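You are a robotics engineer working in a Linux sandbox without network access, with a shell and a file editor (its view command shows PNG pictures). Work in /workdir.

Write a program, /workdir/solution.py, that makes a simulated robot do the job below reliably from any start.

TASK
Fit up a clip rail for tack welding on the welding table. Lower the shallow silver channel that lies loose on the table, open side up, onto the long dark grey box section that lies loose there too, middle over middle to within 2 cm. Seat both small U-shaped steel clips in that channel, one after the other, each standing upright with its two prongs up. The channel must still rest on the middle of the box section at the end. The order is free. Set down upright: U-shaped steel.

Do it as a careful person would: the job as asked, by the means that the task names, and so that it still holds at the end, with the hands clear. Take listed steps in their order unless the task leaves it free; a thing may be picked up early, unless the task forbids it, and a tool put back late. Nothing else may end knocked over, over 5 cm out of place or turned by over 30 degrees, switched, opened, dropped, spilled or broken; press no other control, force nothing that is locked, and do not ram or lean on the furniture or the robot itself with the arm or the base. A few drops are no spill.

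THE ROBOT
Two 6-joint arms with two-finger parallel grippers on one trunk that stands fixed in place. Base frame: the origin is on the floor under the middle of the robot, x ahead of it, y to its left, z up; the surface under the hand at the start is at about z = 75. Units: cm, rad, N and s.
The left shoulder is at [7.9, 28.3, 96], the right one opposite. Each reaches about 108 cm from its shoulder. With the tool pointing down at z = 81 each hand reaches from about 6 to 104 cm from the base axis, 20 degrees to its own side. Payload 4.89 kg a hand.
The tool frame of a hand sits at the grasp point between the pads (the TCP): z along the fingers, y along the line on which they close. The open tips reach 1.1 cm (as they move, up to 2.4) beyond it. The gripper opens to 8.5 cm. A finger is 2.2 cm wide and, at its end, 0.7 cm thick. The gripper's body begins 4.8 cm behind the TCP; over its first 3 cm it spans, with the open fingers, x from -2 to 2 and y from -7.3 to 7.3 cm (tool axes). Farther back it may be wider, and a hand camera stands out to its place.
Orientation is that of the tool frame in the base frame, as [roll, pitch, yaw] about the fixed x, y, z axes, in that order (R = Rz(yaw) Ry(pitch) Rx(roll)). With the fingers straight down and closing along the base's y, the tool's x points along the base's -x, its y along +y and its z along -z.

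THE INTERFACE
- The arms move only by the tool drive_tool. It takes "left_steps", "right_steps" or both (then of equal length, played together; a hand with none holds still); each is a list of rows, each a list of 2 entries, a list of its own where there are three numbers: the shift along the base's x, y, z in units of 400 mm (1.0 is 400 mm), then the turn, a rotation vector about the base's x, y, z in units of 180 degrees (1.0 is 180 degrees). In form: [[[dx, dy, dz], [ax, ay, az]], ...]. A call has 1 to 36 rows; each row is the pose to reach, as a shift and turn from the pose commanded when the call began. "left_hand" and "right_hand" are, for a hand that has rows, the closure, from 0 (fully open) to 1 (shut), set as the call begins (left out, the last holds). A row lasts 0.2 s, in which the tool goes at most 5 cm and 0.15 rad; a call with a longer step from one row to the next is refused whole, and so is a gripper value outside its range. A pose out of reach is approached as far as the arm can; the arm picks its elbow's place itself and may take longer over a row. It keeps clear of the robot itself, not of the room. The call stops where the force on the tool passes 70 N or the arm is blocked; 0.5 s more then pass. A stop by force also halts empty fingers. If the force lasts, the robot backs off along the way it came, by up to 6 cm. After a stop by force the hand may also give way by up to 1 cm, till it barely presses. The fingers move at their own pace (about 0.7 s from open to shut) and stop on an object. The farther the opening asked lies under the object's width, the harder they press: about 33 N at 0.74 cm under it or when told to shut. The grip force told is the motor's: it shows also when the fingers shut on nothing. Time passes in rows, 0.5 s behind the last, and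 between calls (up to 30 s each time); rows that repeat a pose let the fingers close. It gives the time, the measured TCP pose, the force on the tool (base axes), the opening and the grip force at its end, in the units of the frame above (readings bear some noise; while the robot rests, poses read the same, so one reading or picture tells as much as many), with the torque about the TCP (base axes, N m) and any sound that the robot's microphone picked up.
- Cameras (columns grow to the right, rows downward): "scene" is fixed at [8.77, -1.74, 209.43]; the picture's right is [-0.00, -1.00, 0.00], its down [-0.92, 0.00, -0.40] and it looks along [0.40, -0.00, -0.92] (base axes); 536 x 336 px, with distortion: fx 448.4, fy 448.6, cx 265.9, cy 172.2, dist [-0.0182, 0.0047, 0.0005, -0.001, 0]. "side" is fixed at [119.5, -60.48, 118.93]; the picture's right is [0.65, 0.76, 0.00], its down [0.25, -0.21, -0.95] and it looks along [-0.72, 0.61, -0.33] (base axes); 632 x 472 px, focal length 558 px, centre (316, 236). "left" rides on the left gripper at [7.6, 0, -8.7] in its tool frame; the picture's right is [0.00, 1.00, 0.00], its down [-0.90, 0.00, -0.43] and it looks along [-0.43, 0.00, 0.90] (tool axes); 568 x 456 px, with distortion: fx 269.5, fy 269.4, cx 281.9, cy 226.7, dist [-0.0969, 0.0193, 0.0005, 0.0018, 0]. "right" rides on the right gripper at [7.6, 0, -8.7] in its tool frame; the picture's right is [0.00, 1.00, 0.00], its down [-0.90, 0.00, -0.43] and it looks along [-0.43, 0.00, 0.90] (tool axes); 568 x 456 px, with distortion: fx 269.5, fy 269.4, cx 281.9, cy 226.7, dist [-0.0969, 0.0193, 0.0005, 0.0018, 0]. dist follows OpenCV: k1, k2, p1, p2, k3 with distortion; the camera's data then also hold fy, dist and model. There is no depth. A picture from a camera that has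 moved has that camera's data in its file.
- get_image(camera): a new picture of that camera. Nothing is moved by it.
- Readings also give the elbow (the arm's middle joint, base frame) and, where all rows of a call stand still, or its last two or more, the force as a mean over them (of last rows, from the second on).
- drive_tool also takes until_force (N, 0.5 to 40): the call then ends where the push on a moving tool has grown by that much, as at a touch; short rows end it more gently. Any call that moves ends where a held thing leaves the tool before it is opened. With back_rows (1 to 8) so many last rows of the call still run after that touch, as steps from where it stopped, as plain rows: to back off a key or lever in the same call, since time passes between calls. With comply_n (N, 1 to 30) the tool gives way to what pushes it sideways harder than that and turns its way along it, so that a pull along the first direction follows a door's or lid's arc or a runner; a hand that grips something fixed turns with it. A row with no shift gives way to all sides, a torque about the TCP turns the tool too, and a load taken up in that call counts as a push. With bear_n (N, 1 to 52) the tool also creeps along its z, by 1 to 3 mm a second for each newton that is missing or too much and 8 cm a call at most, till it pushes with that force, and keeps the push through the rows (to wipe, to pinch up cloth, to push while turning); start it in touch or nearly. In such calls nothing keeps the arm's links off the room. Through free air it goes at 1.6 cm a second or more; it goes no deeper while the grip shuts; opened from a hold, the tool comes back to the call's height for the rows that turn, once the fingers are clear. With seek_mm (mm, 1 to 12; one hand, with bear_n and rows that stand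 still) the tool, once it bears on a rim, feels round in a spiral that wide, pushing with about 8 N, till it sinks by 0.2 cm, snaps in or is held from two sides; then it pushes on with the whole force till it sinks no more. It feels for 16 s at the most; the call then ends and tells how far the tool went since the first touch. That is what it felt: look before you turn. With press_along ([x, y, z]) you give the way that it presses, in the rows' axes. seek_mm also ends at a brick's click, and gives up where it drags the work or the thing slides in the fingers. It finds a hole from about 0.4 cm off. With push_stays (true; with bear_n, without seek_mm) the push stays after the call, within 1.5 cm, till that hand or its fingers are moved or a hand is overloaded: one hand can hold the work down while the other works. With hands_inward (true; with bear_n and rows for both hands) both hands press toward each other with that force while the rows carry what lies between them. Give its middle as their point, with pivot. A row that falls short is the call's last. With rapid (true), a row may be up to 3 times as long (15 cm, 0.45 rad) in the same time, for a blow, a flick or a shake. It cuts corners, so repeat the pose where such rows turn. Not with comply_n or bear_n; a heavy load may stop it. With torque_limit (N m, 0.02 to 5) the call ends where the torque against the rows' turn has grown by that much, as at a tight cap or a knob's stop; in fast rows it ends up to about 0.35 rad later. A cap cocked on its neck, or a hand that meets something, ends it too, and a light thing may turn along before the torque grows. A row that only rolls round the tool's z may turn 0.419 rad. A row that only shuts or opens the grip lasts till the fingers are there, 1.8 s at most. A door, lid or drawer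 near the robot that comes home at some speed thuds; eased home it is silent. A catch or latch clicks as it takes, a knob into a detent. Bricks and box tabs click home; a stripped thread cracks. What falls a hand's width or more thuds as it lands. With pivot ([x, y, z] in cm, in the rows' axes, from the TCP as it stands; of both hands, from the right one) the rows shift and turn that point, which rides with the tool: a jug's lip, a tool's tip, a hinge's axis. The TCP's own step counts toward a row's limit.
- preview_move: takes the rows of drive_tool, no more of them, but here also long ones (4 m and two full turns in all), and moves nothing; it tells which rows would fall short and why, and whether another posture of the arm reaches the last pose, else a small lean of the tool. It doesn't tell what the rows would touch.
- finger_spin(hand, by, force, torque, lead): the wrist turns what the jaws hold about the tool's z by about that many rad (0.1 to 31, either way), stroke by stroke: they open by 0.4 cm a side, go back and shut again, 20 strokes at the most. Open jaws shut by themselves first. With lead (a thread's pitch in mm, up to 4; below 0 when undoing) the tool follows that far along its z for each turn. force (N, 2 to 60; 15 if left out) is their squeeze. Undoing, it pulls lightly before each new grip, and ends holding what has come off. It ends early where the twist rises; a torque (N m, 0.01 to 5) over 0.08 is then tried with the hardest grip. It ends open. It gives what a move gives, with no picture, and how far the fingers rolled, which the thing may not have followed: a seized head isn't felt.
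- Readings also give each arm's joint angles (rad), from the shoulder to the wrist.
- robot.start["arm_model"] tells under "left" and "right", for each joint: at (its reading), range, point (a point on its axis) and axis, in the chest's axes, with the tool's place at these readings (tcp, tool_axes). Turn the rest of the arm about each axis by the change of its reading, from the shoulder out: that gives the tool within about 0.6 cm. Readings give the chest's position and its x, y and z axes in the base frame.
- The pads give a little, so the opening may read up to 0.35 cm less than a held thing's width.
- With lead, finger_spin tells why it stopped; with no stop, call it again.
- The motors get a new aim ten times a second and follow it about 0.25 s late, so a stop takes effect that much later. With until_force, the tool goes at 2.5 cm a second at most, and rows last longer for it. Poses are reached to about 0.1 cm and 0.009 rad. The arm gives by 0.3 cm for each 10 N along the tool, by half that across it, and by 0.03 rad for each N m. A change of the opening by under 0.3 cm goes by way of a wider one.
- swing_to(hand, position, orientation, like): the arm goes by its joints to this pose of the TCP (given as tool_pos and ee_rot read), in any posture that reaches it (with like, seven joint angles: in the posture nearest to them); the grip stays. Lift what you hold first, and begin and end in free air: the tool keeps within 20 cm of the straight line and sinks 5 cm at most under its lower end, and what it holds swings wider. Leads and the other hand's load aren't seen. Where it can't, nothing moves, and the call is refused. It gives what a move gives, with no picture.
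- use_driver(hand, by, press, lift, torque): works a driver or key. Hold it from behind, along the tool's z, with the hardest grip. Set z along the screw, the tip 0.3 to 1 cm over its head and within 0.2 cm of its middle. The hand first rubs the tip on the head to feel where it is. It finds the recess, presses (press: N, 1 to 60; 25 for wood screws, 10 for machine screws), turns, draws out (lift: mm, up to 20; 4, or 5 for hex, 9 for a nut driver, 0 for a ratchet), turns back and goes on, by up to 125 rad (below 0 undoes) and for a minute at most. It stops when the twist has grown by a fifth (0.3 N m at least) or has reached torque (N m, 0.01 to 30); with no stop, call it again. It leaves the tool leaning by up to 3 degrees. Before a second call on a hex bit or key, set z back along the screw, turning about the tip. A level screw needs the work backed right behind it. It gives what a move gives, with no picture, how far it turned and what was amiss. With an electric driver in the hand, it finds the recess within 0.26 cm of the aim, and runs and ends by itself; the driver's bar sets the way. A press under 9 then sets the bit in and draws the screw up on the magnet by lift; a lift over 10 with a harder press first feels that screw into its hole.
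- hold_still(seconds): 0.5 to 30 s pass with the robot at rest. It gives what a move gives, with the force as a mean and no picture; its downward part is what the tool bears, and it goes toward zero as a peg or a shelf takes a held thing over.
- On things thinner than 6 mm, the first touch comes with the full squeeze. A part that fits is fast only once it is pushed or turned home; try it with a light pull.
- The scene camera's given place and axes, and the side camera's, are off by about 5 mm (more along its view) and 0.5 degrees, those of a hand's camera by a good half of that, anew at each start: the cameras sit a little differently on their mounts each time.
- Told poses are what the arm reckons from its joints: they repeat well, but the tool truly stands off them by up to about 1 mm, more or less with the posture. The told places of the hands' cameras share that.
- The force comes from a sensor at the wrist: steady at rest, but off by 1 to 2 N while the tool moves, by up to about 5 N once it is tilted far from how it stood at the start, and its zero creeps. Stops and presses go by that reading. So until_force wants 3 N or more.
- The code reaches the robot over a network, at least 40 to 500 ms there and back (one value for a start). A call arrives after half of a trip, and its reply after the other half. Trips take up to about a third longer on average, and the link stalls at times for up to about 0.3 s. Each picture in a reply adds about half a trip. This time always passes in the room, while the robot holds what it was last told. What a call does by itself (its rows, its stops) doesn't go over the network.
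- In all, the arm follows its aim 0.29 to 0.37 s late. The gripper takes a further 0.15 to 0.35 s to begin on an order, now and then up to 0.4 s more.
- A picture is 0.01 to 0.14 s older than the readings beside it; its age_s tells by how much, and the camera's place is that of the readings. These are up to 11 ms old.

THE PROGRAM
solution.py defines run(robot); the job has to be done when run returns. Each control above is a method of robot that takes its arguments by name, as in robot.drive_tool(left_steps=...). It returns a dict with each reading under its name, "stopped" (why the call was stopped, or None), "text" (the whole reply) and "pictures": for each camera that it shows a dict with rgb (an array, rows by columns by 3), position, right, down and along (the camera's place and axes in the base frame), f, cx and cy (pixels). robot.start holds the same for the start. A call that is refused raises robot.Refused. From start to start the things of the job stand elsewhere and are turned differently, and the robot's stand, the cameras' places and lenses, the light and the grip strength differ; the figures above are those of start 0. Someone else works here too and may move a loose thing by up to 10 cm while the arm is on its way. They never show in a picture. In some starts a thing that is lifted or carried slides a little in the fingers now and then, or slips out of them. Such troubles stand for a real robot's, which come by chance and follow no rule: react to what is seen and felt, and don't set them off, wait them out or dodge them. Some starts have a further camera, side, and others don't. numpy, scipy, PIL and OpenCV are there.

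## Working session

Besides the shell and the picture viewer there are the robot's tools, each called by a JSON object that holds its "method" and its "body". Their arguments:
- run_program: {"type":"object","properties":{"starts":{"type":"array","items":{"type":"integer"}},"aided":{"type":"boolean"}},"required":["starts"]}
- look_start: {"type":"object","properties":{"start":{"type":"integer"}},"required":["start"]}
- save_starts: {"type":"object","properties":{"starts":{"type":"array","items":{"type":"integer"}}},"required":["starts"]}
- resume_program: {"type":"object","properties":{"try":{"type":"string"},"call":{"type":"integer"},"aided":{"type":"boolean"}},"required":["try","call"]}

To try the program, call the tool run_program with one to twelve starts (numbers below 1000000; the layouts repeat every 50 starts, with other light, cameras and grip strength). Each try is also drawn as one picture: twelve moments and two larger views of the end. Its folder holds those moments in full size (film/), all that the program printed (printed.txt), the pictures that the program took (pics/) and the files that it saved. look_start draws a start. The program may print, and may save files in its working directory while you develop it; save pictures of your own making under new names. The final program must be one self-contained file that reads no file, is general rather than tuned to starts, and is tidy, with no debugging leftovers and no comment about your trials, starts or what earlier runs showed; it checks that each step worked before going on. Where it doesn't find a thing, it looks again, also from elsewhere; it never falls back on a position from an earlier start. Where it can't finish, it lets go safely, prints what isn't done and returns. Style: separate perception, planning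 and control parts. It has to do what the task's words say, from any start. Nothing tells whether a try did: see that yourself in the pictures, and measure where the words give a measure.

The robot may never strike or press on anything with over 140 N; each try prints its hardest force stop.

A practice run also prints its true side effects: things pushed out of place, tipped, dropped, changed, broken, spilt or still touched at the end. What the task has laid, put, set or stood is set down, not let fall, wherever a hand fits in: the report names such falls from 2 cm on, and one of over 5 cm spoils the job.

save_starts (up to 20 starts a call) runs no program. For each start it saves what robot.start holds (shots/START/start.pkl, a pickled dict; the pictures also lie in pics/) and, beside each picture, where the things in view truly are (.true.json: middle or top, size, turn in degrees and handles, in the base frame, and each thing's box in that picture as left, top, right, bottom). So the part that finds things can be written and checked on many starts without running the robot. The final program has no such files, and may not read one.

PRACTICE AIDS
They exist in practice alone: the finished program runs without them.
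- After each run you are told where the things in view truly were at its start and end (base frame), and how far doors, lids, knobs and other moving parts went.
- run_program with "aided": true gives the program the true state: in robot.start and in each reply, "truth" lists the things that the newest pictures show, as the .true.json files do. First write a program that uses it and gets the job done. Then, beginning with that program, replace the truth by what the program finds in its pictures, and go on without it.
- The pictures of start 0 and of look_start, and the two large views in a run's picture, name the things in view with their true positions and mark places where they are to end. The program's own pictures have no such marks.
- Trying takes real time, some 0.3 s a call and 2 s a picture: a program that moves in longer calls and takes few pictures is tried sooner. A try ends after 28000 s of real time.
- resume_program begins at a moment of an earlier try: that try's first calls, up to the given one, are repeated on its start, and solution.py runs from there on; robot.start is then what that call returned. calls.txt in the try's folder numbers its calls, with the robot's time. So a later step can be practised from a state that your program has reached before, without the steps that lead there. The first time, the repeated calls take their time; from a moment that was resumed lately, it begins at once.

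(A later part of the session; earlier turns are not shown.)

{"method": "run_program", "body": {"starts": [34,2,9], "aided": true}}

```text
start 34: the program ran to its end; ended at 26 s after 18 calls; force stops 0; side effects: none; picture: runs/004_start34/film.png
truly, at the start (base frame, cm): 240 mm steel channel middle [104.5, -16.8, 75.8], turned -90.0 degrees; 300 mm box section offcut middle [82.1, -10.9, 77.0], turned -139.0 degrees; u-shaped spacer middle [52.5, 19.5, 77.1], turned 137.0 degrees; u-shaped spacer middle [51.6, -5.2, 77.1], turned 57.0 degrees; tube handle middle [83.3, -38.6, 76.4], turned -148.0 degrees; locking pliers middle [97.0, 35.7, 75.8], turned 167.0 degrees; locking pliers lever middle [99.0, 35.9, 75.8], turned to 0.0 degrees (shut 0.0, open 30.0)
truly, at the end (base frame, cm): 240 mm steel channel middle [82.1, -10.9, 79.8], turned -139.0 degrees; 300 mm box section offcut middle [82.1, -10.9, 77.0], turned -139.0 degrees; u-shaped spacer middle [52.5, 19.5, 77.1], turned 137.0 degrees; u-shaped spacer middle [51.6, -5.2, 77.1], turned 57.0 degrees; tube handle middle [83.3, -38.6, 76.4], turned -148.0 degrees
truly, parts that move: locking pliers lever turns from 0 (shut) to 30 (open) degrees: 0 at the start, 0 to 0 on the way, 0 at the end
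hover [96.51, -16.84, 87.04] 2.2 [-0.3, -1.0, -0.6] [0.145, 1.033, 0.0, 0.906, 2.426, 1.635, -1.44] [([104.5, -16.8, 75.8], -90.0, 0)]
down [101.31, -16.72, 78.07] 2.2 [-0.1, -0.6, -0.6] [0.14, 1.29, 0.0, 0.618, 2.395, 1.641, -1.449] [([104.5, -16.8, 75.8], -90.0, 0)]
[101.2480241  -16.8         78.13178199]
half [101.27, -16.88, 78.17] 1.01 [1.0, -0.2, 0.1] [0.136, 1.283, 0.0, 0.632, 2.403, 1.632, -1.449] [([104.4, -16.8, 75.8], -90.0, 0)]
half [101.19, -16.81, 77.79] 1.01 [1.6, -0.7, 1.5] [0.138, 1.29, 0.0, 0.625, 2.395, 1.632, -1.447] [([104.2, -16.8, 75.8], -90.0, 0)]
shut [101.19, -16.73, 77.83] 0.29 [-1.4, -1.6, 2.0] [0.138, 1.29, 0.0, 0.621, 2.389, 1.635, -1.449] [([103.9, -16.8, 76.6], -90.0, 27)]
lift [99.31, -16.88, 84.99] 0.29 [0.0, -1.3, -4.6] [0.14, 1.136, 0.0, 0.75, 2.368, 1.634, -1.449] [([102.0, -16.9, 83.8], -90.0, 27)]
carried [80.84, -9.48, 85.09] 0.29 [0.9, -0.3, -3.7] [0.246, 0.906, 0.0, 1.0, 1.908, 1.573, -0.473] [([82.1, -10.9, 82.7], -139.0, 1)]
STOP stopped in row 13 (right hand): the force on the tool changed by as much as was asked; the commanded pose now lies on the row's line, as far along as the tool got
touch [80.9, -9.45, 82.13] 0.29 [0.2, -0.1, -2.5] [0.246, 0.937, 0.0, 1.023, 1.962, 1.573, -0.475] [([82.1, -10.9, 79.8], -139.0, 0)]
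open [80.91, -9.45, 82.13] 2.02 [0.0, -0.2, -0.1] [0.246, 0.937, 0.0, 1.021, 1.962, 1.573, -0.466] [([82.1, -10.9, 79.8], -139.0, 0)]
end [80.86, -9.57, 95.01] 2.02 [0.5, -0.4, -0.2] [0.244, 0.841, 0.0, 0.86, 1.698, 1.571, -0.476] [([82.1, -10.9, 79.8], -139.0, 0)]

start 2: the program ran to its end; ended at 25 s after 18 calls; force stops 0; side effects: none; picture: runs/004_start2/film.png
truly, at the start (base frame, cm): 240 mm steel channel middle [103.0, 10.9, 75.8], turned -90.0 degrees; 300 mm box section offcut middle [74.6, 19.7, 77.0], turned -89.0 degrees; u-shaped spacer middle [67.0, 20.0, 77.1], turned -139.0 degrees; u-shaped spacer middle [79.0, -9.8, 77.1], turned -70.0 degrees
truly, at the end (base frame, cm): 240 mm steel channel middle [74.6, 19.6, 79.8], turned -89.0 degrees; 300 mm box section offcut middle [74.6, 19.7, 77.0], turned -89.0 degrees; u-shaped spacer middle [67.0, 20.0, 77.1], turned -139.0 degrees; u-shaped spacer middle [79.0, -9.8, 77.1], turned -70.0 degrees; locking pliers middle [97.0, 30.7, 75.8], turned 167.0 degrees; locking pliers lever middle [99.0, 30.9, 75.8], turned to 0.0 degrees (shut 0.0, open 30.0)
truly, parts that move: locking pliers lever turns from 0 (shut) to 30 (open) degrees: 0 at the start, 0 to 0 on the way, 0 at the end; locking pliers lever turns from 0 (shut) to 30 (open) degrees: 0 at the start, 0 to 0 on the way, 0 at the end; locking pliers lever turns from 0 (shut) to 30 (open) degrees: 0 at the start, 0 to 0 on the way, 0 at the end; locking pliers lever turns from 0 (shut) to 30 (open) degrees: 0 at the start, 0 to 0 on the way, 0 at the end
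hover [95.01, 10.91, 86.95] 2.16 [1.3, -0.3, -0.2] [0.22, 1.051, 0.0, 0.864, 2.386, 1.672, -1.375] [([103.0, 10.9, 75.8], -90.0, 0)]
down [99.77, 10.96, 78.19] 2.16 [0.6, -0.6, 0.4] [0.208, 1.3, 0.0, 0.592, 2.374, 1.667, -1.388] [([103.0, 10.9, 75.8], -90.0, 0)]
[99.7480241  10.9        78.13178199]
half [99.78, 10.86, 78.19] 0.96 [2.2, -0.2, 0.7] [0.208, 1.299, 0.0, 0.602, 2.391, 1.669, -1.386] [([102.9, 10.9, 75.8], -90.0, 0)]
half [99.75, 10.94, 77.83] 1.01 [2.8, -0.5, 2.2] [0.208, 1.306, 0.0, 0.59, 2.375, 1.667, -1.386] [([102.7, 10.9, 75.8], -90.0, 0)]
shut [99.74, 10.91, 77.81] 0.29 [0.7, -0.4, 3.0] [0.208, 1.311, 0.0, 0.578, 2.356, 1.665, -1.388] [([102.5, 10.9, 76.6], -90.0, 27)]
lift [97.69, 10.93, 85.03] 0.29 [1.4, -0.9, -4.2] [0.213, 1.147, 0.0, 0.728, 2.356, 1.669, -1.384] [([100.4, 10.9, 83.9], -90.0, 28)]
carried [72.8, 19.7, 85.03] 0.29 [0.1, -0.2, -3.4] [0.133, 0.649, 0.0, 1.478, 2.135, 1.576, -1.426] [([74.7, 19.7, 82.5], -89.0, 0)]
STOP stopped in row 12 (left hand): the force on the tool changed by as much as was asked; the commanded pose now lies on the row's line, as far along as the tool got
touch [72.76, 19.65, 82.29] 0.29 [0.1, -0.6, -1.8] [0.133, 0.686, 0.0, 1.492, 2.178, 1.571, -1.421] [([74.6, 19.6, 79.8], -89.0, 0)]
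open [72.76, 19.65, 82.3] 1.99 [-0.4, -0.1, 0.4] [0.133, 0.686, 0.0, 1.492, 2.178, 1.571, -1.421] [([74.6, 19.6, 79.8], -89.0, 0)]
end [72.76, 19.61, 95.03] 1.99 [-0.5, -0.1, -0.6] [0.133, 0.552, 0.0, 1.356, 1.902, 1.571, -1.421] [([74.6, 19.6, 79.8], -89.0, 0)]

start 9: the program ran to its end; ended at 32 s after 18 calls; force stops 0; side effects: none; picture: runs/004_start9/film.png
truly, at the start (base frame, cm): 240 mm steel channel middle [96.1, -4.6, 75.8], turned -90.0 degrees; 300 mm box section offcut middle [48.2, -8.8, 77.0], turned 105.0 degrees; u-shaped spacer middle [59.1, 7.3, 77.1], turned 174.0 degrees; u-shaped spacer middle [72.3, -23.3, 77.1], turned 70.0 degrees; tube handle middle [78.3, -43.6, 76.4], turned -148.0 degrees
truly, at the end (base frame, cm): 240 mm steel channel middle [102.4, -1.8, 75.8], turned -73.0 degrees; 300 mm box section offcut middle [48.2, -8.8, 77.0], turned 105.0 degrees; u-shaped spacer middle [59.1, 7.3, 77.1], turned 174.0 degrees; u-shaped spacer middle [72.3, -23.3, 77.1], turned 70.0 degrees
truly, parts that move: locking pliers lever turns from 0 (shut) to 30 (open) degrees: 0 at the start, 0 to 0 on the way, 0 at the end; locking pliers lever turns from 0 (shut) to 30 (open) degrees: 0 at the start, 0 to 0 on the way, 0 at the end; locking pliers lever turns from 0 (shut) to 30 (open) degrees: 0 at the start, 0 to 0 on the way, 0 at the end
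hover [90.23, -4.63, 87.48] 2.2 [0.2, -0.5, -0.2] [0.297, 1.045, 0.0, 0.78, 2.128, 1.663, -1.286] [([96.1, -4.6, 75.8], -90.0, 0)]
down [93.36, -4.58, 78.09] 2.2 [-0.4, 0.5, -0.3] [0.286, 1.239, 0.0, 0.637, 2.182, 1.66, -1.295] [([102.4, -1.8, 75.8], -73.0, 0)]
[93.33971903 -4.6        78.00778736]
half [93.34, -4.64, 78.0] 0.99 [-0.3, 0.1, 0.5] [0.284, 1.241, 0.0, 0.632, 2.171, 1.655, -1.306] [([102.4, -1.8, 75.8], -73.0, 0)]
half [93.32, -4.54, 77.76] 0.99 [0.0, -0.4, 0.5] [0.286, 1.246, 0.0, 0.627, 2.169, 1.658, -1.295] [([102.4, -1.8, 75.8], -73.0, 0)]
shut [93.33, -4.55, 77.78] 0.0 [-0.7, -0.4, -0.3] [0.286, 1.246, 0.0, 0.627, 2.171, 1.658, -1.295] [([102.4, -1.8, 75.8], -73.0, 0)]
lift [91.35, -4.6, 84.94] 0.0 [-0.7, -1.0, 0.9] [0.291, 1.103, 0.0, 0.733, 2.138, 1.66, -1.29] [([102.4, -1.8, 75.8], -73.0, 0)]
carried [46.42, -9.37, 85.04] 0.0 [0.3, -0.8, -0.3] [0.417, 0.29, 0.0, 2.061, 2.358, 1.569, -1.415] [([102.4, -1.8, 75.8], -73.0, 0)]
STOP stopped in row 15 (right hand): the force on the tool changed by as much as was asked; the commanded pose now lies on the row's line, as far along as the tool got
touch [46.47, -9.26, 81.37] 0.0 [0.2, -0.3, 0.7] [0.421, 0.367, 0.0, 2.075, 2.436, 1.573, -1.41] [([102.4, -1.8, 75.8], -73.0, 0)]
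open [46.46, -9.26, 81.39] 2.0 [-0.8, -0.5, 0.6] [0.421, 0.367, 0.0, 2.075, 2.436, 1.573, -1.41] [([102.4, -1.8, 75.8], -73.0, 0)]
end [46.33, -9.29, 94.98] 2.0 [-0.3, -0.7, -0.1] [0.421, 0.138, 0.0, 1.936, 2.073, 1.573, -1.41] [([102.4, -1.8, 75.8], -73.0, 0)]
```

```bash
cd /workdir; mkdir -p src; cat > src/a_geometry.py <<'E'
"""Fit up a clip rail: the channel goes onto the box section, two clips go into the channel.

Parts: geometry, perception (edge models fitted to hand camera pictures), planning (reach,
grasps, viewpoints), control (guarded motions) and the job that ties them together.
Lengths are in cm, angles in rad, poses are 4 x 4 matrices in the base frame.
"""
import itertools
from dataclasses import dataclass

import cv2
import numpy as np
from scipy.spatial.transform import Rotation

# ---------------------------------------------------------------------------------------------
# Geometry
# ---------------------------------------------------------------------------------------------

TABLE_Z = 75.0
HANDS = ("left", "right")
SIDE = {"left": 1.0, "right": -1.0}
X, Y, Z = np.eye(3)
DEG = np.pi / 180
TOOL_DOWN = np.diag([-1.0, 1.0, -1.0])


def unit(vector):
    return vector / np.linalg.norm(vector)


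def wrap(angle, period=2 * np.pi):
    return (angle + period / 2) % period - period / 2


def turn(rotvec):
    return Rotation.from_rotvec(rotvec).as_matrix()


def rotvec_of(rotation):
    return Rotation.from_matrix(rotation).as_rotvec()


def frame(position=(0, 0, 0), rotation=np.eye(3)):
    pose = np.eye(4)
    pose[:3, :3], pose[:3, 3] = rotation, position
    return pose


def inverse(pose):
    return frame(-pose[:3, :3].T @ pose[:3, 3], pose[:3, :3].T)


def apply(pose, points):
    return points @ pose[:3, :3].T + pose[:3, 3]


def shifted(pose, shift):
    return frame(pose[:3, 3] + shift, pose[:3, :3])


def turn_about(point, rotvec):
    rotation = turn(rotvec)
    return frame(point - rotation @ point, rotation)


def heading(vector):
    return np.arctan2(vector[1], vector[0])


class Shape:
    """A rigid body made of axis-aligned slabs, with sample points along its edges."""

    def __init__(self, slabs, edges=None, spacing=0.5):
        self.slabs = np.sort(np.array(slabs, float), axis=1)
        self.size = self.slabs[:, 1].max(0) - self.slabs[:, 0].min(0)
        self.edges = np.array(self._slab_edges() if edges is None else edges, float)
        self.corners = np.unique(self.edges.reshape(-1, 3), axis=0)
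        points, directions = [], []
        for a, b in self.edges:
            count = int(round(np.linalg.norm(b - a) / spacing))
            points += [a + (b - a) * (i + 0.5) / count for i in range(count)]
            directions += [unit(b - a)] * count
        self.points, self.directions = np.array(points), np.array(directions)

    def _slab_edges(self):
        edges = []
        for slab in self.slabs:
            corners = np.array(list(itertools.product(*slab.T)))
            edges += [(a, b) for a, b in itertools.combinations(corners, 2) if (a != b).sum() == 1]
        return edges

    def distance(self, points):
        """Signed distance of points (own frame) from the body."""
        beyond = np.maximum(self.slabs[:, 0] - points[:, None], points[:, None] - self.slabs[:, 1])
        outside = np.linalg.norm(np.maximum(beyond, 0), axis=2)
        return (outside + np.minimum(beyond.max(2), 0)).min(1)

    def hides(self, eye, points, grow=-0.02):
        """Which points (own frame) the body hides from the eye."""
        ray = (points - eye)[:, None] + 1e-9
        low = (self.slabs[:, 0] - grow - eye) / ray
        high = (self.slabs[:, 1] + grow - eye) / ray
        enter, leave = np.minimum(low, high).max(2), np.maximum(low, high).min(2)
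        return ((enter < leave) & (enter < 1) & (enter > 0)).any(1)

    def heights(self, pose):
        z = apply(pose, self.corners)[:, 2]
        return z.min(), z.max()


def extruded(length, outlines, plates, spacing):
    """A profile in the y-z plane, drawn out along x."""
    half, edges = length / 2, []
    for outline in outlines:
        for a, b in zip(outline, outline[1:] + outline[:1]):
            edges += [((-half, *a), (half, *a))] + [((x, *a), (x, *b)) for x in (-half, half)]
    return Shape([((-half, *a), (half, *b)) for a, b in plates], edges, spacing)


def u_section(length, width, height, wall, spacing):
    y, z = width / 2, height / 2
    half = [(y, -z), (y, z), (y - wall, z), (y - wall, wall - z)]
    outline = half + [(-a, b) for a, b in reversed(half)]
    plates = [((-y, -z), (y, wall - z)), ((-y, -z), (wall - y, z)), ((y - wall, -z), (y, z))]
    return extruded(length, [outline], plates, spacing)


def square_section(length, width, spacing):
    y = width / 2
    return extruded(length, [[(y, -y), (y, y), (-y, y), (-y, -y)]], [((-y, -y), (y, y))], spacing)


CHANNEL_WALL, CLIP_WALL = 0.3, 0.2
BOX = square_section(30.0, 4.0, 0.5)
CHANNEL = u_section(24.0, 4.0, 1.6, CHANNEL_WALL, 0.5)
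CLIP = u_section(1.8, 4.4, 4.2, CLIP_WALL, 0.42)

MAX_OPENING = 8.5
PAD_HALF_WIDTH, PAD_THICKNESS, PAD_LENGTH = 1.1, 0.75, 3.75


def tip_reach(opening):
    """How far the finger tips stand beyond the TCP."""
    return float(np.interp(opening, [2.0, 4.0, 5.5, 7.0, 8.5], [2.42, 2.27, 2.0, 1.65, 1.1]))


def gripper_shape(opening):
    """Fingers, links, body, camera and wrist in the tool frame."""
    y, tip = opening / 2, tip_reach(opening)
    root = tip - PAD_LENGTH
    slabs = [((-2.0, -3.8, -8.0), (2.0, 3.8, -6.0)), ((-3.8, -4.3, -16.0), (3.8, 4.3, -7.0)),
             ((3.8, -2.3, -13.0), (10.0, 2.3, -7.5)), ((-5.0, -5.0, -30.0), (5.0, 5.0, -16.0))]
    for s in (-1, 1):
        slabs += [((-PAD_HALF_WIDTH, s * y, root), (PAD_HALF_WIDTH, s * (y + PAD_THICKNESS), tip)),
                  ((-0.8, s * y, root), (0.8, s * (y + 1.3), tip - 1.5)),
                  ((-1.4, s * y, -5.0), (1.4, s * (y + 3.1), root)),
                  ((-2.0, s * min(y, 2.0), -10.0), (2.0, s * max(y + 3.1, 6.0), root - 1.3))]
    return Shape(slabs, spacing=1.0)


def gap(shape_a, pose_a, shape_b, pose_b):
    """Free distance between two bodies; negative where they overlap."""
    a_in_b = inverse(pose_b) @ pose_a
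    a, b = (np.vstack([s.points, s.corners]) for s in (shape_a, shape_b))
    return min(shape_b.distance(apply(a_in_b, a)).min(),
               shape_a.distance(apply(inverse(a_in_b), b)).min())


E
cat > collect.py <<'E'
import pickle
def Dreach(h,T):
    sg=SIDE[h]
    z=T[:3,2]; W=T[:3,3]-24.2*z-[6,42*sg,96]
    r=np.sqrt(W[0]**2+W[1]**2-13.4**2); psi=np.arctan2(W[1],W[0])-np.arctan2(-13.4*sg,r)
    u=np.array([np.cos(psi),np.sin(psi),0]);a=np.array([-u[1],u[0],0])
    j=np.cross(z,a); j/=np.linalg.norm(j)
    return np.hypot(r-10*j@u,W[2]-10*j[2])
def twist(T): return heading(np.cross(T[:3,1],Z))
class C:
    def __init__(s,robot):
        s.r=robot; s.last=robot.start; s.n=0; s.th={}; s.take(robot.start); s.recs=[]; s.held=None
    def take(s,rep):
        if 'left_tool_pos' in rep: s.last=rep
        s.seen=[]
        cl=[t for t in rep.get('truth') or [] if 'spacer' in t['name']]
        for t in rep.get('truth') or []:
            if 'channel' in t['name']: s.th['ch']=t; s.seen.append('ch')
            if 'box sec' in t['name']: s.th['bx']=t; s.seen.append('bx')
        if len(cl)==2: s.th['c0'],s.th['c1']=cl; s.seen+=['c0','c1']
        elif cl: print('only one clip in truth')
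        return rep
    def T(s,k): t=s.th[k]; return frame(t['centre'],turn(Z*t['yaw']*DEG))
    def pose(s,h): return frame(s.last[h+'_tool_pos'],Rotation.from_euler('xyz',s.last[h+'_ee_rot']).as_matrix())
    def move(s,goals,open_=None,step=4.5,hold=0,tag='',**kw):
        d={};n=1
        for h,T in goals.items():
            T0=s.pose(h); dt=twist(T)-twist(T0)
            rest=rotvec_of(turn(-Z*dt)@T[:3,:3]@T0[:3,:3].T)
            d[h]=(T[:3,3]-T0[:3,3],dt,rest)
            n=max(n,int(np.ceil(max(np.linalg.norm(d[h][0])/step,np.hypot(dt,np.linalg.norm(rest))/0.135))))
        n=min(n,36-hold)
        for h in d:
            kw[h+'_steps']=[[(d[h][0]*f/40).tolist(),(rotvec_of(turn(Z*d[h][1]*f)@turn(d[h][2]*f))/np.pi).tolist()] for f in list(np.arange(1,n+1)/n)+[1]*hold]
            if open_ is not None: kw[h+'_hand']=float(np.clip(1-open_/8.5,0,1))
        rep=s.take(s.r.drive_tool(**kw))
        if rep['stopped'] and 'as was asked' not in rep['stopped']: print('STOP',tag,rep['stopped'])
        if s.held:
            h,k=s.held; rel=inverse(s.pose(h))@s.T(k)
            print('  ',tag,rep['time'],k,rel[:3,3].round(1),s.th[k]['tilt'],rep[h+'_opening'],rep[h+'_grip_force'],'z',s.th[k]['foot_top_z'][0])
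        return rep
    def pic(s,c,tag=''):
        rep=s.take(s.r.get_image(camera=c))
        s.recs.append(dict(pic=rep['pictures'][c],cam=c,truth=dict(s.th),tag=tag,read={k:v for k,v in s.last.items() if k not in('pictures','truth')}))
def down(p,yaw=0,tilt=0): return frame(p,turn(Z*yaw)@turn(-Y*tilt)@TOOL_DOWN)
def run(robot):
    c=C(robot)
    try: go(c)
    finally: pickle.dump(c.recs,open('recs.pkl','wb'))
def go(c):
    park={h:down([48,50*SIDE[h],104]) for h in HANDS}
    for i,(x,y,t) in enumerate([(56,34,0),(58,15,0),(80,17,10)]):
        c.move({h:down([x,y*SIDE[h],104],0,t*DEG) for h in HANDS},hold=1)
        for h in HANDS: c.pic(h,'survey')
    def use(h):
        o='left' if h=='right' else 'right'
        if np.linalg.norm(c.pose(o)[:3,3]-park[o][:3,3])>1: c.move({o:park[o]})
    for attempt in range(3):
        T=c.T('ch'); B=c.T('bx'); q=T[:3,3]; h='left' if q[1]+0.3*B[1,3]>0 else 'right'; use(h); sg=SIDE[h]
        yaw=wrap(heading(T[:3,0])+sg*np.pi/2,np.pi)-sg*np.pi/2
        take=down([q[0],q[1],q[2]+1.65],yaw); w=6; off=0
        if Dreach(h,take)>80:
            out=turn(Z*yaw)@Y*sg; foot=q-1.85*out-0.8*Z; w=2; off=1.85
            for roll in range(0,46,5):
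                take=shifted(turn_about(foot,np.cross(out,Z)*roll*DEG)@down(foot+2.87*Z,yaw),Z*max(0,1.5*np.sin(roll*DEG)-0.2))
                if Dreach(h,take)<80.5: break
            print('roll',roll)
        c.move({h:take@frame([0,0,-12])},open_=8.5,hold=1); c.pic(h,'hover ch')
        c.move({h:take@frame([0,0,-3])},open_=w,hold=1); c.pic(h,'near ch')
        if np.linalg.norm(c.T('ch')[:3,3]-q)>0.5: print('MOVED near'); c.move({h:take@frame([0,0,-12])}); continue
        c.move({h:take},until_force=6,step=0.5)
        if np.linalg.norm(c.T('ch')[:3,3]-q)>0.5: print('MOVED down'); c.move({h:take@frame([0,0,-12])}); continue
        c.held=(h,'ch'); c.move({h:c.pose(h)},open_=0,tag='shut')
        up=shifted(take,Z*(84.5-take[2,3])); c.move({h:up},step=2,tag='lift')
        y2=yaw+wrap(heading(B[:3,0])-yaw,np.pi)
        y3=y2+sg*np.pi/2
        c.move({h:down(B[:3,3]+7.5*Z+turn(Z*y3)@X*1,y3)},step=3,hold=1,tag='stage'); c.pic(h,'stage ch')
        if np.linalg.norm(c.T('bx')[:3,3]-B[:3,3])>0.5: print('BOX MOVED'); B=c.T('bx'); y2=y2+wrap(heading(B[:3,0])-y2,np.pi)
        put=down(B[:3,3]+7.5*Z-turn(Z*y2)@Y*sg*off,y2)
        c.move({h:put},step=3,hold=1,tag='over'); c.pic(h,'over ch')
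        ok=c.last[h+'_opening']>0.15
        if ok: c.move({h:shifted(put,-4*Z)},step=0.3,until_force=5,tag='touch')
        c.move({h:c.pose(h)},open_=w,tag='open'); c.held=None
        c.move({h:shifted(put,12*Z)},hold=1); c.pic(h,'placed ch')
        if np.linalg.norm(c.T('ch')[:3,3]-c.T('bx')[:3,3]-2.8*Z)<1: break
        print('channel not placed',c.th['ch'])
        if c.th['ch']['tilt']>5: return
    for k,slot in (('c0',4),('c1',-4)):
      for attempt in range(3):
        T=c.T(k); q=T[:3,3]; H=c.T('ch')
        h=min(HANDS,key=lambda h:max(Dreach(h,down(q)),Dreach(h,down(H[:3,3])))); use(h)
        yaw=wrap(heading(T[:3,0]),np.pi); take=down(q+1.3*Z,yaw)
        c.move({h:take@frame([0,0,-12])},open_=8.5,hold=1); c.pic(h,'hover '+k)
        c.move({h:take@frame([0,0,-4])},open_=6,hold=1); c.pic(h,'near '+k)
        if np.linalg.norm(c.T(k)[:3,3]-q)>0.5: print('MOVED near',k); c.move({h:take@frame([0,0,-12])}); continue
        c.move({h:take},until_force=6,step=0.5)
        if np.linalg.norm(c.T(k)[:3,3]-q)>0.5: print('MOVED down',k); c.move({h:take@frame([0,0,-12])}); continue
        c.held=(h,k); c.move({h:c.pose(h)},open_=0,tag='shut')
        c.move({h:shifted(take,10*Z)},step=2,tag='lift')
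        put=down(H[:3,3]+slot*H[:3,0]+8.6*Z,wrap(heading(H[:3,1]),np.pi))
        c.move({h:put},step=3,hold=1,tag='over'); c.pic(h,'over '+k)
        if np.linalg.norm(c.T('ch')[:3,3]-H[:3,3])>0.5: print('RAIL MOVED')
        ok=c.last[h+'_opening']>1
        if ok:
            c.move({h:shifted(put,-3*Z)},step=1,tag='lower')
            c.move({h:shifted(put,-6.5*Z)},step=0.3,until_force=5,tag='touch')
        c.move({h:c.pose(h)},open_=5.6,tag='open'); c.held=None
        c.move({h:shifted(put,4*Z)},hold=1); c.pic(h,'placed '+k)
        if abs(c.T(k)[2,3]-81.4)<0.15: break
        print('clip not placed',c.th[k])
        if c.th[k]['tilt']>5: break
E
cat src/a_geometry.py collect.py > solution.py
```

```text
(no output)
```

{"method": "run_program", "body": {"starts": [1,3,4,9], "aided": true}}

```text
start 1: the program ran to its end; ended at 78 s after 53 calls; force stops 0; side effects: none; picture: runs/005_start1/film.png
truly, at the start (base frame, cm): 240 mm steel channel middle [83.7, -1.9, 75.8], turned -90.0 degrees; 300 mm box section offcut middle [63.5, 15.0, 77.0], turned 85.0 degrees; u-shaped spacer middle [72.1, 9.6, 77.1], turned 61.0 degrees; u-shaped spacer middle [46.4, -14.6, 77.1], turned 60.0 degrees; tube handle middle [78.3, -43.6, 76.4], turned -148.0 degrees
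truly, at the end (base frame, cm): 240 mm steel channel middle [63.5, 15.0, 79.8], turned -95.0 degrees; 300 mm box section offcut middle [63.5, 15.0, 77.0], turned 85.0 degrees; u-shaped spacer middle [63.2, 11.0, 81.4], turned -5.0 degrees; u-shaped spacer middle [63.9, 19.0, 81.4], turned -5.0 degrees; locking pliers middle [92.0, 30.7, 75.8], turned 167.0 degrees; locking pliers lever middle [94.0, 30.9, 75.8], turned to 0.0 degrees (shut 0.0, open 30.0); tube handle middle [78.3, -43.6, 76.4], turned -148.0 degrees; clevis arm middle [65.2, -80.5, 77.7], turned -86.0 degrees
truly, parts that move: locking pliers lever turns from 0 (shut) to 30 (open) degrees: 0 at the start, 0 to 0 on the way, 0 at the end; locking pliers lever turns from 0 (shut) to 30 (open) degrees: 0 at the start, 0 to 0 on the way, 0 at the end; locking pliers lever turns from 0 (shut) to 30 (open) degrees: 0 at the start, 0 to 0 on the way, 0 at the end; locking pliers lever turns from 0 (shut) to 30 (open) degrees: 0 at the start, 0 to 0 on the way, 0 at the end
   shut 18.5 ch [0.  0.1 1.6] 0 4.0 25.8 z 75.0
   lift 20.0 ch [-0.   0.1  1.6] 0 4.0 25.9 z 82.0
   stage 23.4 ch [-0.1  0.   1.6] 0 4.0 26.3 z 82.0
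   over 26.8 ch [-0.   0.   1.7] 0 4.0 25.7 z 82.0
   touch 30.2 ch [-0.  -0.1  1.6] 0 4.0 25.7 z 79.0
   open 31.5 ch [-0.  -0.1  1.7] 0 6.08 0.0 z 79.0
   shut 44.6 c0 [-0.  -0.   1.3] 0 4.39 25.6 z 75.0
   lift 46.5 c0 [-0.  -0.1  1.3] 0 4.39 25.9 z 85.0
   over 49.3 c0 [-0.  -0.   1.3] 0 4.39 25.7 z 85.0
   lower 50.9 c0 [0.  0.1 1.3] 0 4.39 25.0 z 82.0
   touch 53.8 c0 [-0.  -0.   1.3] 0 4.39 25.6 z 79.3
   open 55.1 c0 [-0.  -0.   1.3] 0 5.6 0.1 z 79.3
   shut 65.4 c1 [-0.   0.   1.4] 0 4.39 25.4 z 75.0
   lift 67.1 c1 [-0.  -0.1  1.4] 0 4.39 25.6 z 84.9
   over 70.7 c1 [0.  0.1 1.3] 0 4.39 25.4 z 85.0
   lower 72.3 c1 [0.  0.  1.3] 0 4.39 25.7 z 81.9
   touch 75.1 c1 [-0.   0.   1.4] 0 4.39 25.7 z 79.3
   open 76.7 c1 [-0.   0.   1.4] 0 5.6 0.2 z 79.3

start 3: the program ran to its end; ended at 33 s after 24 calls; force stops 0; side effects: none; picture: runs/005_start3/film.png
truly, at the start (base frame, cm): 240 mm steel channel middle [99.5, -26.3, 75.8], turned -90.0 degrees; 300 mm box section offcut middle [72.3, -19.4, 77.0], turned 142.0 degrees; u-shaped spacer middle [49.4, 4.7, 77.1], turned -123.0 degrees; u-shaped spacer middle [50.8, -16.9, 77.1], turned 157.0 degrees; tube handle middle [78.3, -48.6, 76.4], turned -148.0 degrees
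truly, at the end (base frame, cm): 240 mm steel channel middle [85.5, -22.1, 78.8], turned -107.0 degrees; 300 mm box section offcut middle [72.3, -19.4, 77.0], turned 142.0 degrees; u-shaped spacer middle [49.4, 4.7, 77.1], turned -123.0 degrees; u-shaped spacer middle [50.8, -16.9, 77.1], turned 157.0 degrees; tube handle middle [78.3, -48.6, 76.4], turned -148.0 degrees; tube tote handle middle [82.6, 63.1, 80.9], turned to 0.0 degrees (shut 0.0, open 95.0)
truly, parts that move: locking pliers lever turns from 0 (shut) to 30 (open) degrees: 0 at the start, 0 to 0 on the way, 0 at the end; tube tote handle turns from 0 (shut) to 95 (open) degrees: 0 at the start, 0 to 0 on the way, 0 at the end; locking pliers lever turns from 0 (shut) to 30 (open) degrees: 0 at the start, 0 to 0 on the way, 0 at the end; locking pliers lever turns from 0 (shut) to 30 (open) degrees: 0 at the start, 0 to 0 on the way, 0 at the end
roll 5
   shut 20.7 ch [-0.  -1.8  2.2] 4 0.29 23.4 z 75.0
   lift 22.3 ch [ 0.  -1.9  2.1] 5 0.29 23.6 z 81.5
STOP stage stopped in row 10 (right hand): the held thing left the tool; the commanded pose is now the measured one
   stage 25.2 ch [ -5.1 -11.9   5.8] 15 0.0 21.8 z 75.0
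   over 28.9 ch [12.1 -7.8  5.8] 15 0.0 21.3 z 75.0
   open 30.8 ch [12.1 -7.7  5.8] 15 2.0 0.1 z 75.0
channel not placed {'name': '240 mm steel channel', 'centre': [85.5, -22.1, 78.8], 'size': [24.0, 4.0, 1.6], 'yaw': -107.0, 'tilt': 15, 'foot_top_z': [75.0, 82.6]}

start 4: the program ran to its end; ended at 116 s after 77 calls; force stops 0; side effects: clip tipped; picture: runs/005_start4/film.png
truly, at the start (base frame, cm): 240 mm steel channel middle [96.7, 9.4, 75.8], turned -90.0 degrees; 300 mm box section offcut middle [74.9, 0.1, 77.0], turned -90.0 degrees; u-shaped spacer middle [61.5, 4.5, 77.1], turned -24.0 degrees; u-shaped spacer middle [57.4, 6.0, 77.1], turned 3.0 degrees
truly, at the end (base frame, cm): 240 mm steel channel middle [74.9, 0.2, 79.8], turned -90.0 degrees; 300 mm box section offcut middle [74.9, 0.1, 77.0], turned -90.0 degrees; u-shaped spacer middle [75.5, -3.5, 81.1], turned -3.0 degrees; u-shaped spacer middle [75.0, 4.1, 81.4], turned 1.0 degrees; locking pliers middle [91.9, 30.7, 75.8], turned 167.0 degrees; locking pliers lever middle [94.0, 31.0, 75.8], turned to 0.0 degrees (shut 0.0, open 30.0); tube handle middle [78.4, -43.5, 76.4], turned -148.0 degrees; clevis arm middle [65.2, -80.5, 77.7], turned -86.0 degrees
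truly, parts that move: locking pliers lever turns from 0 (shut) to 30 (open) degrees: 0 at the start, 0 to 0 on the way, 0 at the end; locking pliers lever turns from 0 (shut) to 30 (open) degrees: 0 at the start, 0 to 0 on the way, 0 at the end; locking pliers lever turns from 0 (shut) to 30 (open) degrees: 0 at the start, 0 to 0 on the way, 0 at the end; locking pliers lever turns from 0 (shut) to 30 (open) degrees: 0 at the start, 0 to 0 on the way, 0 at the end
roll 10
   shut 23.0 ch [-0.   1.9  2.1] 9 0.27 18.2 z 75.0
   lift 24.7 ch [0.1 0.6 8.9] 0 0.0 17.7 z 75.0
STOP stage stopped in row 1 (left hand): the held thing left the tool; the commanded pose is now the measured one
   stage 25.9 ch [0.  0.6 8.9] 0 0.0 17.8 z 75.0
   over 29.1 ch [ 9.4 23.5  8.8] 0 0.0 17.7 z 75.0
   open 31.0 ch [ 9.3 23.5  8.7] 0 2.01 0.0 z 75.0
channel not placed {'name': '240 mm steel channel', 'centre': [96.5, 9.4, 75.8], 'size': [24.0, 4.0, 1.6], 'yaw': -90.0, 'tilt': 0, 'foot_top_z': [75.0, 76.6]}
roll 10
   shut 41.5 ch [0.1 1.8 2.2] 9 0.27 17.9 z 75.0
   lift 43.1 ch [0.  1.9 2.1] 9 0.27 18.1 z 81.5
   stage 46.8 ch [0.1 1.8 2.2] 1 0.27 17.8 z 81.5
   over 50.7 ch [0.1 1.8 2.2] 1 0.27 18.1 z 81.5
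   touch 54.2 ch [0.  1.8 2.2] 0 0.27 18.0 z 79.0
   open 55.8 ch [0.  1.8 2.2] 0 2.01 0.0 z 79.0
   shut 68.4 c0 [0.  0.  1.3] 0 4.4 22.0 z 75.0
   lift 70.5 c0 [ 0.  -0.   1.3] 0 4.4 21.6 z 84.9
STOP over stopped in row 7 (left hand): the held thing left the tool; the commanded pose is now the measured one
   over 73.1 c0 [ 6.9  4.3 11.2] 0 0.0 17.5 z 75.0
   open 75.4 c0 [ 6.9  4.3 11.2] 0 5.59 0.0 z 75.0
clip not placed {'name': 'u-shaped spacer', 'centre': [68.0, 0.5, 77.1], 'size': [1.8, 4.4, 4.2], 'yaw': -13.0, 'tilt': 0, 'foot_top_z': [75.0, 79.2]}
   shut 86.0 c0 [-0.1  0.   1.3] 0 4.4 22.0 z 75.0
   lift 87.9 c0 [-0.1 -0.1  1.3] 0 4.4 21.9 z 84.9
STOP over stopped in row 4 (left hand): the held thing left the tool; the commanded pose is now the measured one
   over 90.5 c0 [-0.5  0.2  7.4] 62 0.0 16.1 z 79.3
   open 92.6 c0 [-0.5  0.2  7.4] 62 5.59 0.1 z 79.3
clip not placed {'name': 'u-shaped spacer', 'centre': [75.5, -3.5, 81.1], 'size': [1.8, 4.4, 4.2], 'yaw': -3.0, 'tilt': 62, 'foot_top_z': [79.3, 82.9]}
   shut 104.1 c1 [-0.  -0.   1.3] 0 4.4 21.5 z 75.0
   lift 106.3 c1 [0.  0.  3.1] 3 4.4 21.7 z 83.2
   over 108.6 c1 [-0.   0.   3.1] 3 4.4 21.4 z 83.1
   lower 110.8 c1 [-0.1 -0.1  3.1] 4 4.4 21.9 z 80.2
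   touch 112.8 c1 [-0.1 -0.1  3.1] 3 4.4 21.4 z 79.3
   open 114.3 c1 [-0.1 -0.1  3.1] 0 5.59 0.1 z 79.3

start 9: the program ran to its end; ended at 127 s after 77 calls; force stops 0; side effects: clip tipped; picture: runs/005_start9/film.png
truly, at the start (base frame, cm): 240 mm steel channel middle [96.1, -4.6, 75.8], turned -90.0 degrees; 300 mm box section offcut middle [48.2, -8.8, 77.0], turned 105.0 degrees; u-shaped spacer middle [59.1, 7.3, 77.1], turned 174.0 degrees; u-shaped spacer middle [72.3, -23.3, 77.1], turned 70.0 degrees; tube handle middle [78.3, -43.6, 76.4], turned -148.0 degrees
truly, at the end (base frame, cm): 240 mm steel channel middle [52.3, -14.6, 79.8], turned -75.0 degrees; 300 mm box section offcut middle [52.3, -14.6, 77.0], turned 105.0 degrees; u-shaped spacer middle [53.3, -18.5, 81.4], turned -165.0 degrees; u-shaped spacer middle [68.2, -21.7, 77.2], turned 70.0 degrees
truly, parts that move: locking pliers lever turns from 0 (shut) to 30 (open) degrees: 0 at the start, 0 to 0 on the way, 0 at the end; locking pliers lever turns from 0 (shut) to 30 (open) degrees: 0 at the start, 0 to 0 on the way, 0 at the end; locking pliers lever turns from 0 (shut) to 30 (open) degrees: 0 at the start, 0 to 0 on the way, 0 at the end; locking pliers lever turns from 0 (shut) to 30 (open) degrees: 0 at the start, 0 to 0 on the way, 0 at the end
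roll 15
   shut 23.0 ch [-0.  -1.8  2.3] 14 0.29 16.9 z 75.0
   lift 24.7 ch [ 0.  -0.4  9.1] 0 0.0 16.6 z 75.0
STOP stage stopped in row 1 (right hand): the held thing left the tool; the commanded pose is now the measured one
   stage 25.8 ch [-0.1 -0.4  9. ] 0 0.0 17.1 z 75.0
   over 30.5 ch [  8.6 -49.4   8.8] 0 0.0 16.5 z 75.0
   open 32.5 ch [  8.6 -49.4   8.8] 0 2.0 0.0 z 75.0
channel not placed {'name': '240 mm steel channel', 'centre': [96.3, -4.6, 75.8], 'size': [24.0, 4.0, 1.6], 'yaw': -90.0, 'tilt': 0, 'foot_top_z': [75.0, 76.6]}
roll 15
   shut 44.9 ch [ 0.  -1.9  2.4] 13 0.29 16.8 z 75.0
   lift 46.8 ch [-0.  -1.8  2.3] 14 0.33 17.2 z 81.2
   stage 50.8 ch [-0.1 -1.8  2.4] 2 0.33 16.9 z 81.2
   over 54.8 ch [-0.  -1.9  2.4] 2 0.33 17.0 z 81.1
   touch 58.2 ch [-0.  -1.9  2.3] 0 0.29 16.6 z 79.0
   open 59.9 ch [-0.  -1.8  2.3] 0 2.0 0.1 z 79.0
   shut 73.7 c0 [-0.  -0.1  1.4] 0 4.4 21.2 z 75.0
   lift 75.6 c0 [-0.  -0.   1.3] 0 4.4 20.6 z 84.9
   over 78.5 c0 [0.1 0.  1.3] 1 4.4 21.1 z 84.9
   lower 80.4 c0 [ 0.  -0.1  1.4] 0 4.4 20.6 z 82.0
   touch 83.5 c0 [ 0.1 -0.   1.3] 0 4.4 21.1 z 79.3
   open 85.0 c0 [ 0.1 -0.   1.4] 0 5.61 0.0 z 79.3
   shut 97.4 c1 [ 0.  -0.   1.3] 0 4.4 20.7 z 75.0
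STOP lift stopped in row 5 (right hand): the held thing left the tool; the commanded pose is now the measured one
   lift 100.2 c1 [ 0.   0.  11.3] 0 0.0 16.9 z 75.0
   over 103.1 c1 [-17.1 -17.5  11.5] 0 0.0 16.6 z 75.0
   open 105.3 c1 [-17.1 -17.5  11.4] 0 5.63 0.1 z 75.0
clip not placed {'name': 'u-shaped spacer', 'centre': [72.3, -23.3, 77.1], 'size': [1.8, 4.4, 4.2], 'yaw': 70.0, 'tilt': 0, 'foot_top_z': [75.0, 79.2]}
   shut 117.3 c1 [-0.1 -0.   1.3] 0 4.4 21.1 z 75.0
STOP lift stopped in row 5 (right hand): the held thing left the tool; the commanded pose is now the measured one
   lift 119.9 c1 [-0.1  4.4 11.2] 90 0.0 17.5 z 75.0
   over 122.8 c1 [-13.5 -15.   11.2] 90 0.0 17.3 z 75.0
   open 125.1 c1 [-13.4 -15.   11.2] 90 5.61 0.1 z 75.0
clip not placed {'name': 'u-shaped spacer', 'centre': [68.2, -21.7, 77.2], 'size': [1.8, 4.4, 4.2], 'yaw': 70.0, 'tilt': 90, 'foot_top_z': [75.0, 79.4]}
```

```bash
cd /workdir; python3 - <<'E'
s=open('collect.py').read()
s=s.replace("import pickle\n","import pickle\nLOG=[]\ndef print(*a): LOG.append(' '.join(map(str,a)))\n")
s=s.replace("finally: pickle.dump(c.recs,open('recs.pkl','wb'))","finally: pickle.dump(c.recs,open('recs.pkl','wb')); open('log.txt','w').write('\\n'.join(LOG)+'\\n')")
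s=s.replace("take=down(q+1.3*Z,yaw)","take=down(q+0.5*Z,yaw)").replace("shifted(take,10*Z)","shifted(take,7*Z)").replace("+8.6*Z","+5.2*Z")
s=s.replace("            c.move({h:shifted(put,-3*Z)},step=1,tag='lower')\n","").replace("shifted(put,-6.5*Z)","shifted(put,-3.6*Z)").replace("shifted(put,4*Z)","shifted(put,8*Z)").replace("frame([0,0,-4])","frame([0,0,-4.8])")
s=s.replace("        if c.th[k]['tilt']>5: break","""        if c.th[k]['tilt']>5:
            q=c.T(k)[:3,3]
            for y in (-1.2,0,1.2): c.move({h:down(q+12*Z+[1,1,0],y)},open_=8.5,hold=1); c.pic(h,'fallen '+k)
            break""")
s=s.replace("        if c.th['ch']['tilt']>5: return","""        if c.th['ch']['tilt']>5:
            q=c.T('ch')[:3,3]
            for y in (-1.2,0,1.2): c.move({h:down(q+20*Z+[-5,0,0],y)},open_=8.5,hold=1); c.pic(h,'fallen ch')
            return""")
open('collect.py','w').write(s)
E
cat src/a_geometry.py collect.py > solution.py; df -h . | tail -1; du -sh runs
```

```text
/dev/vda        252G  1.7G   80G   3% /
169M	runs
```

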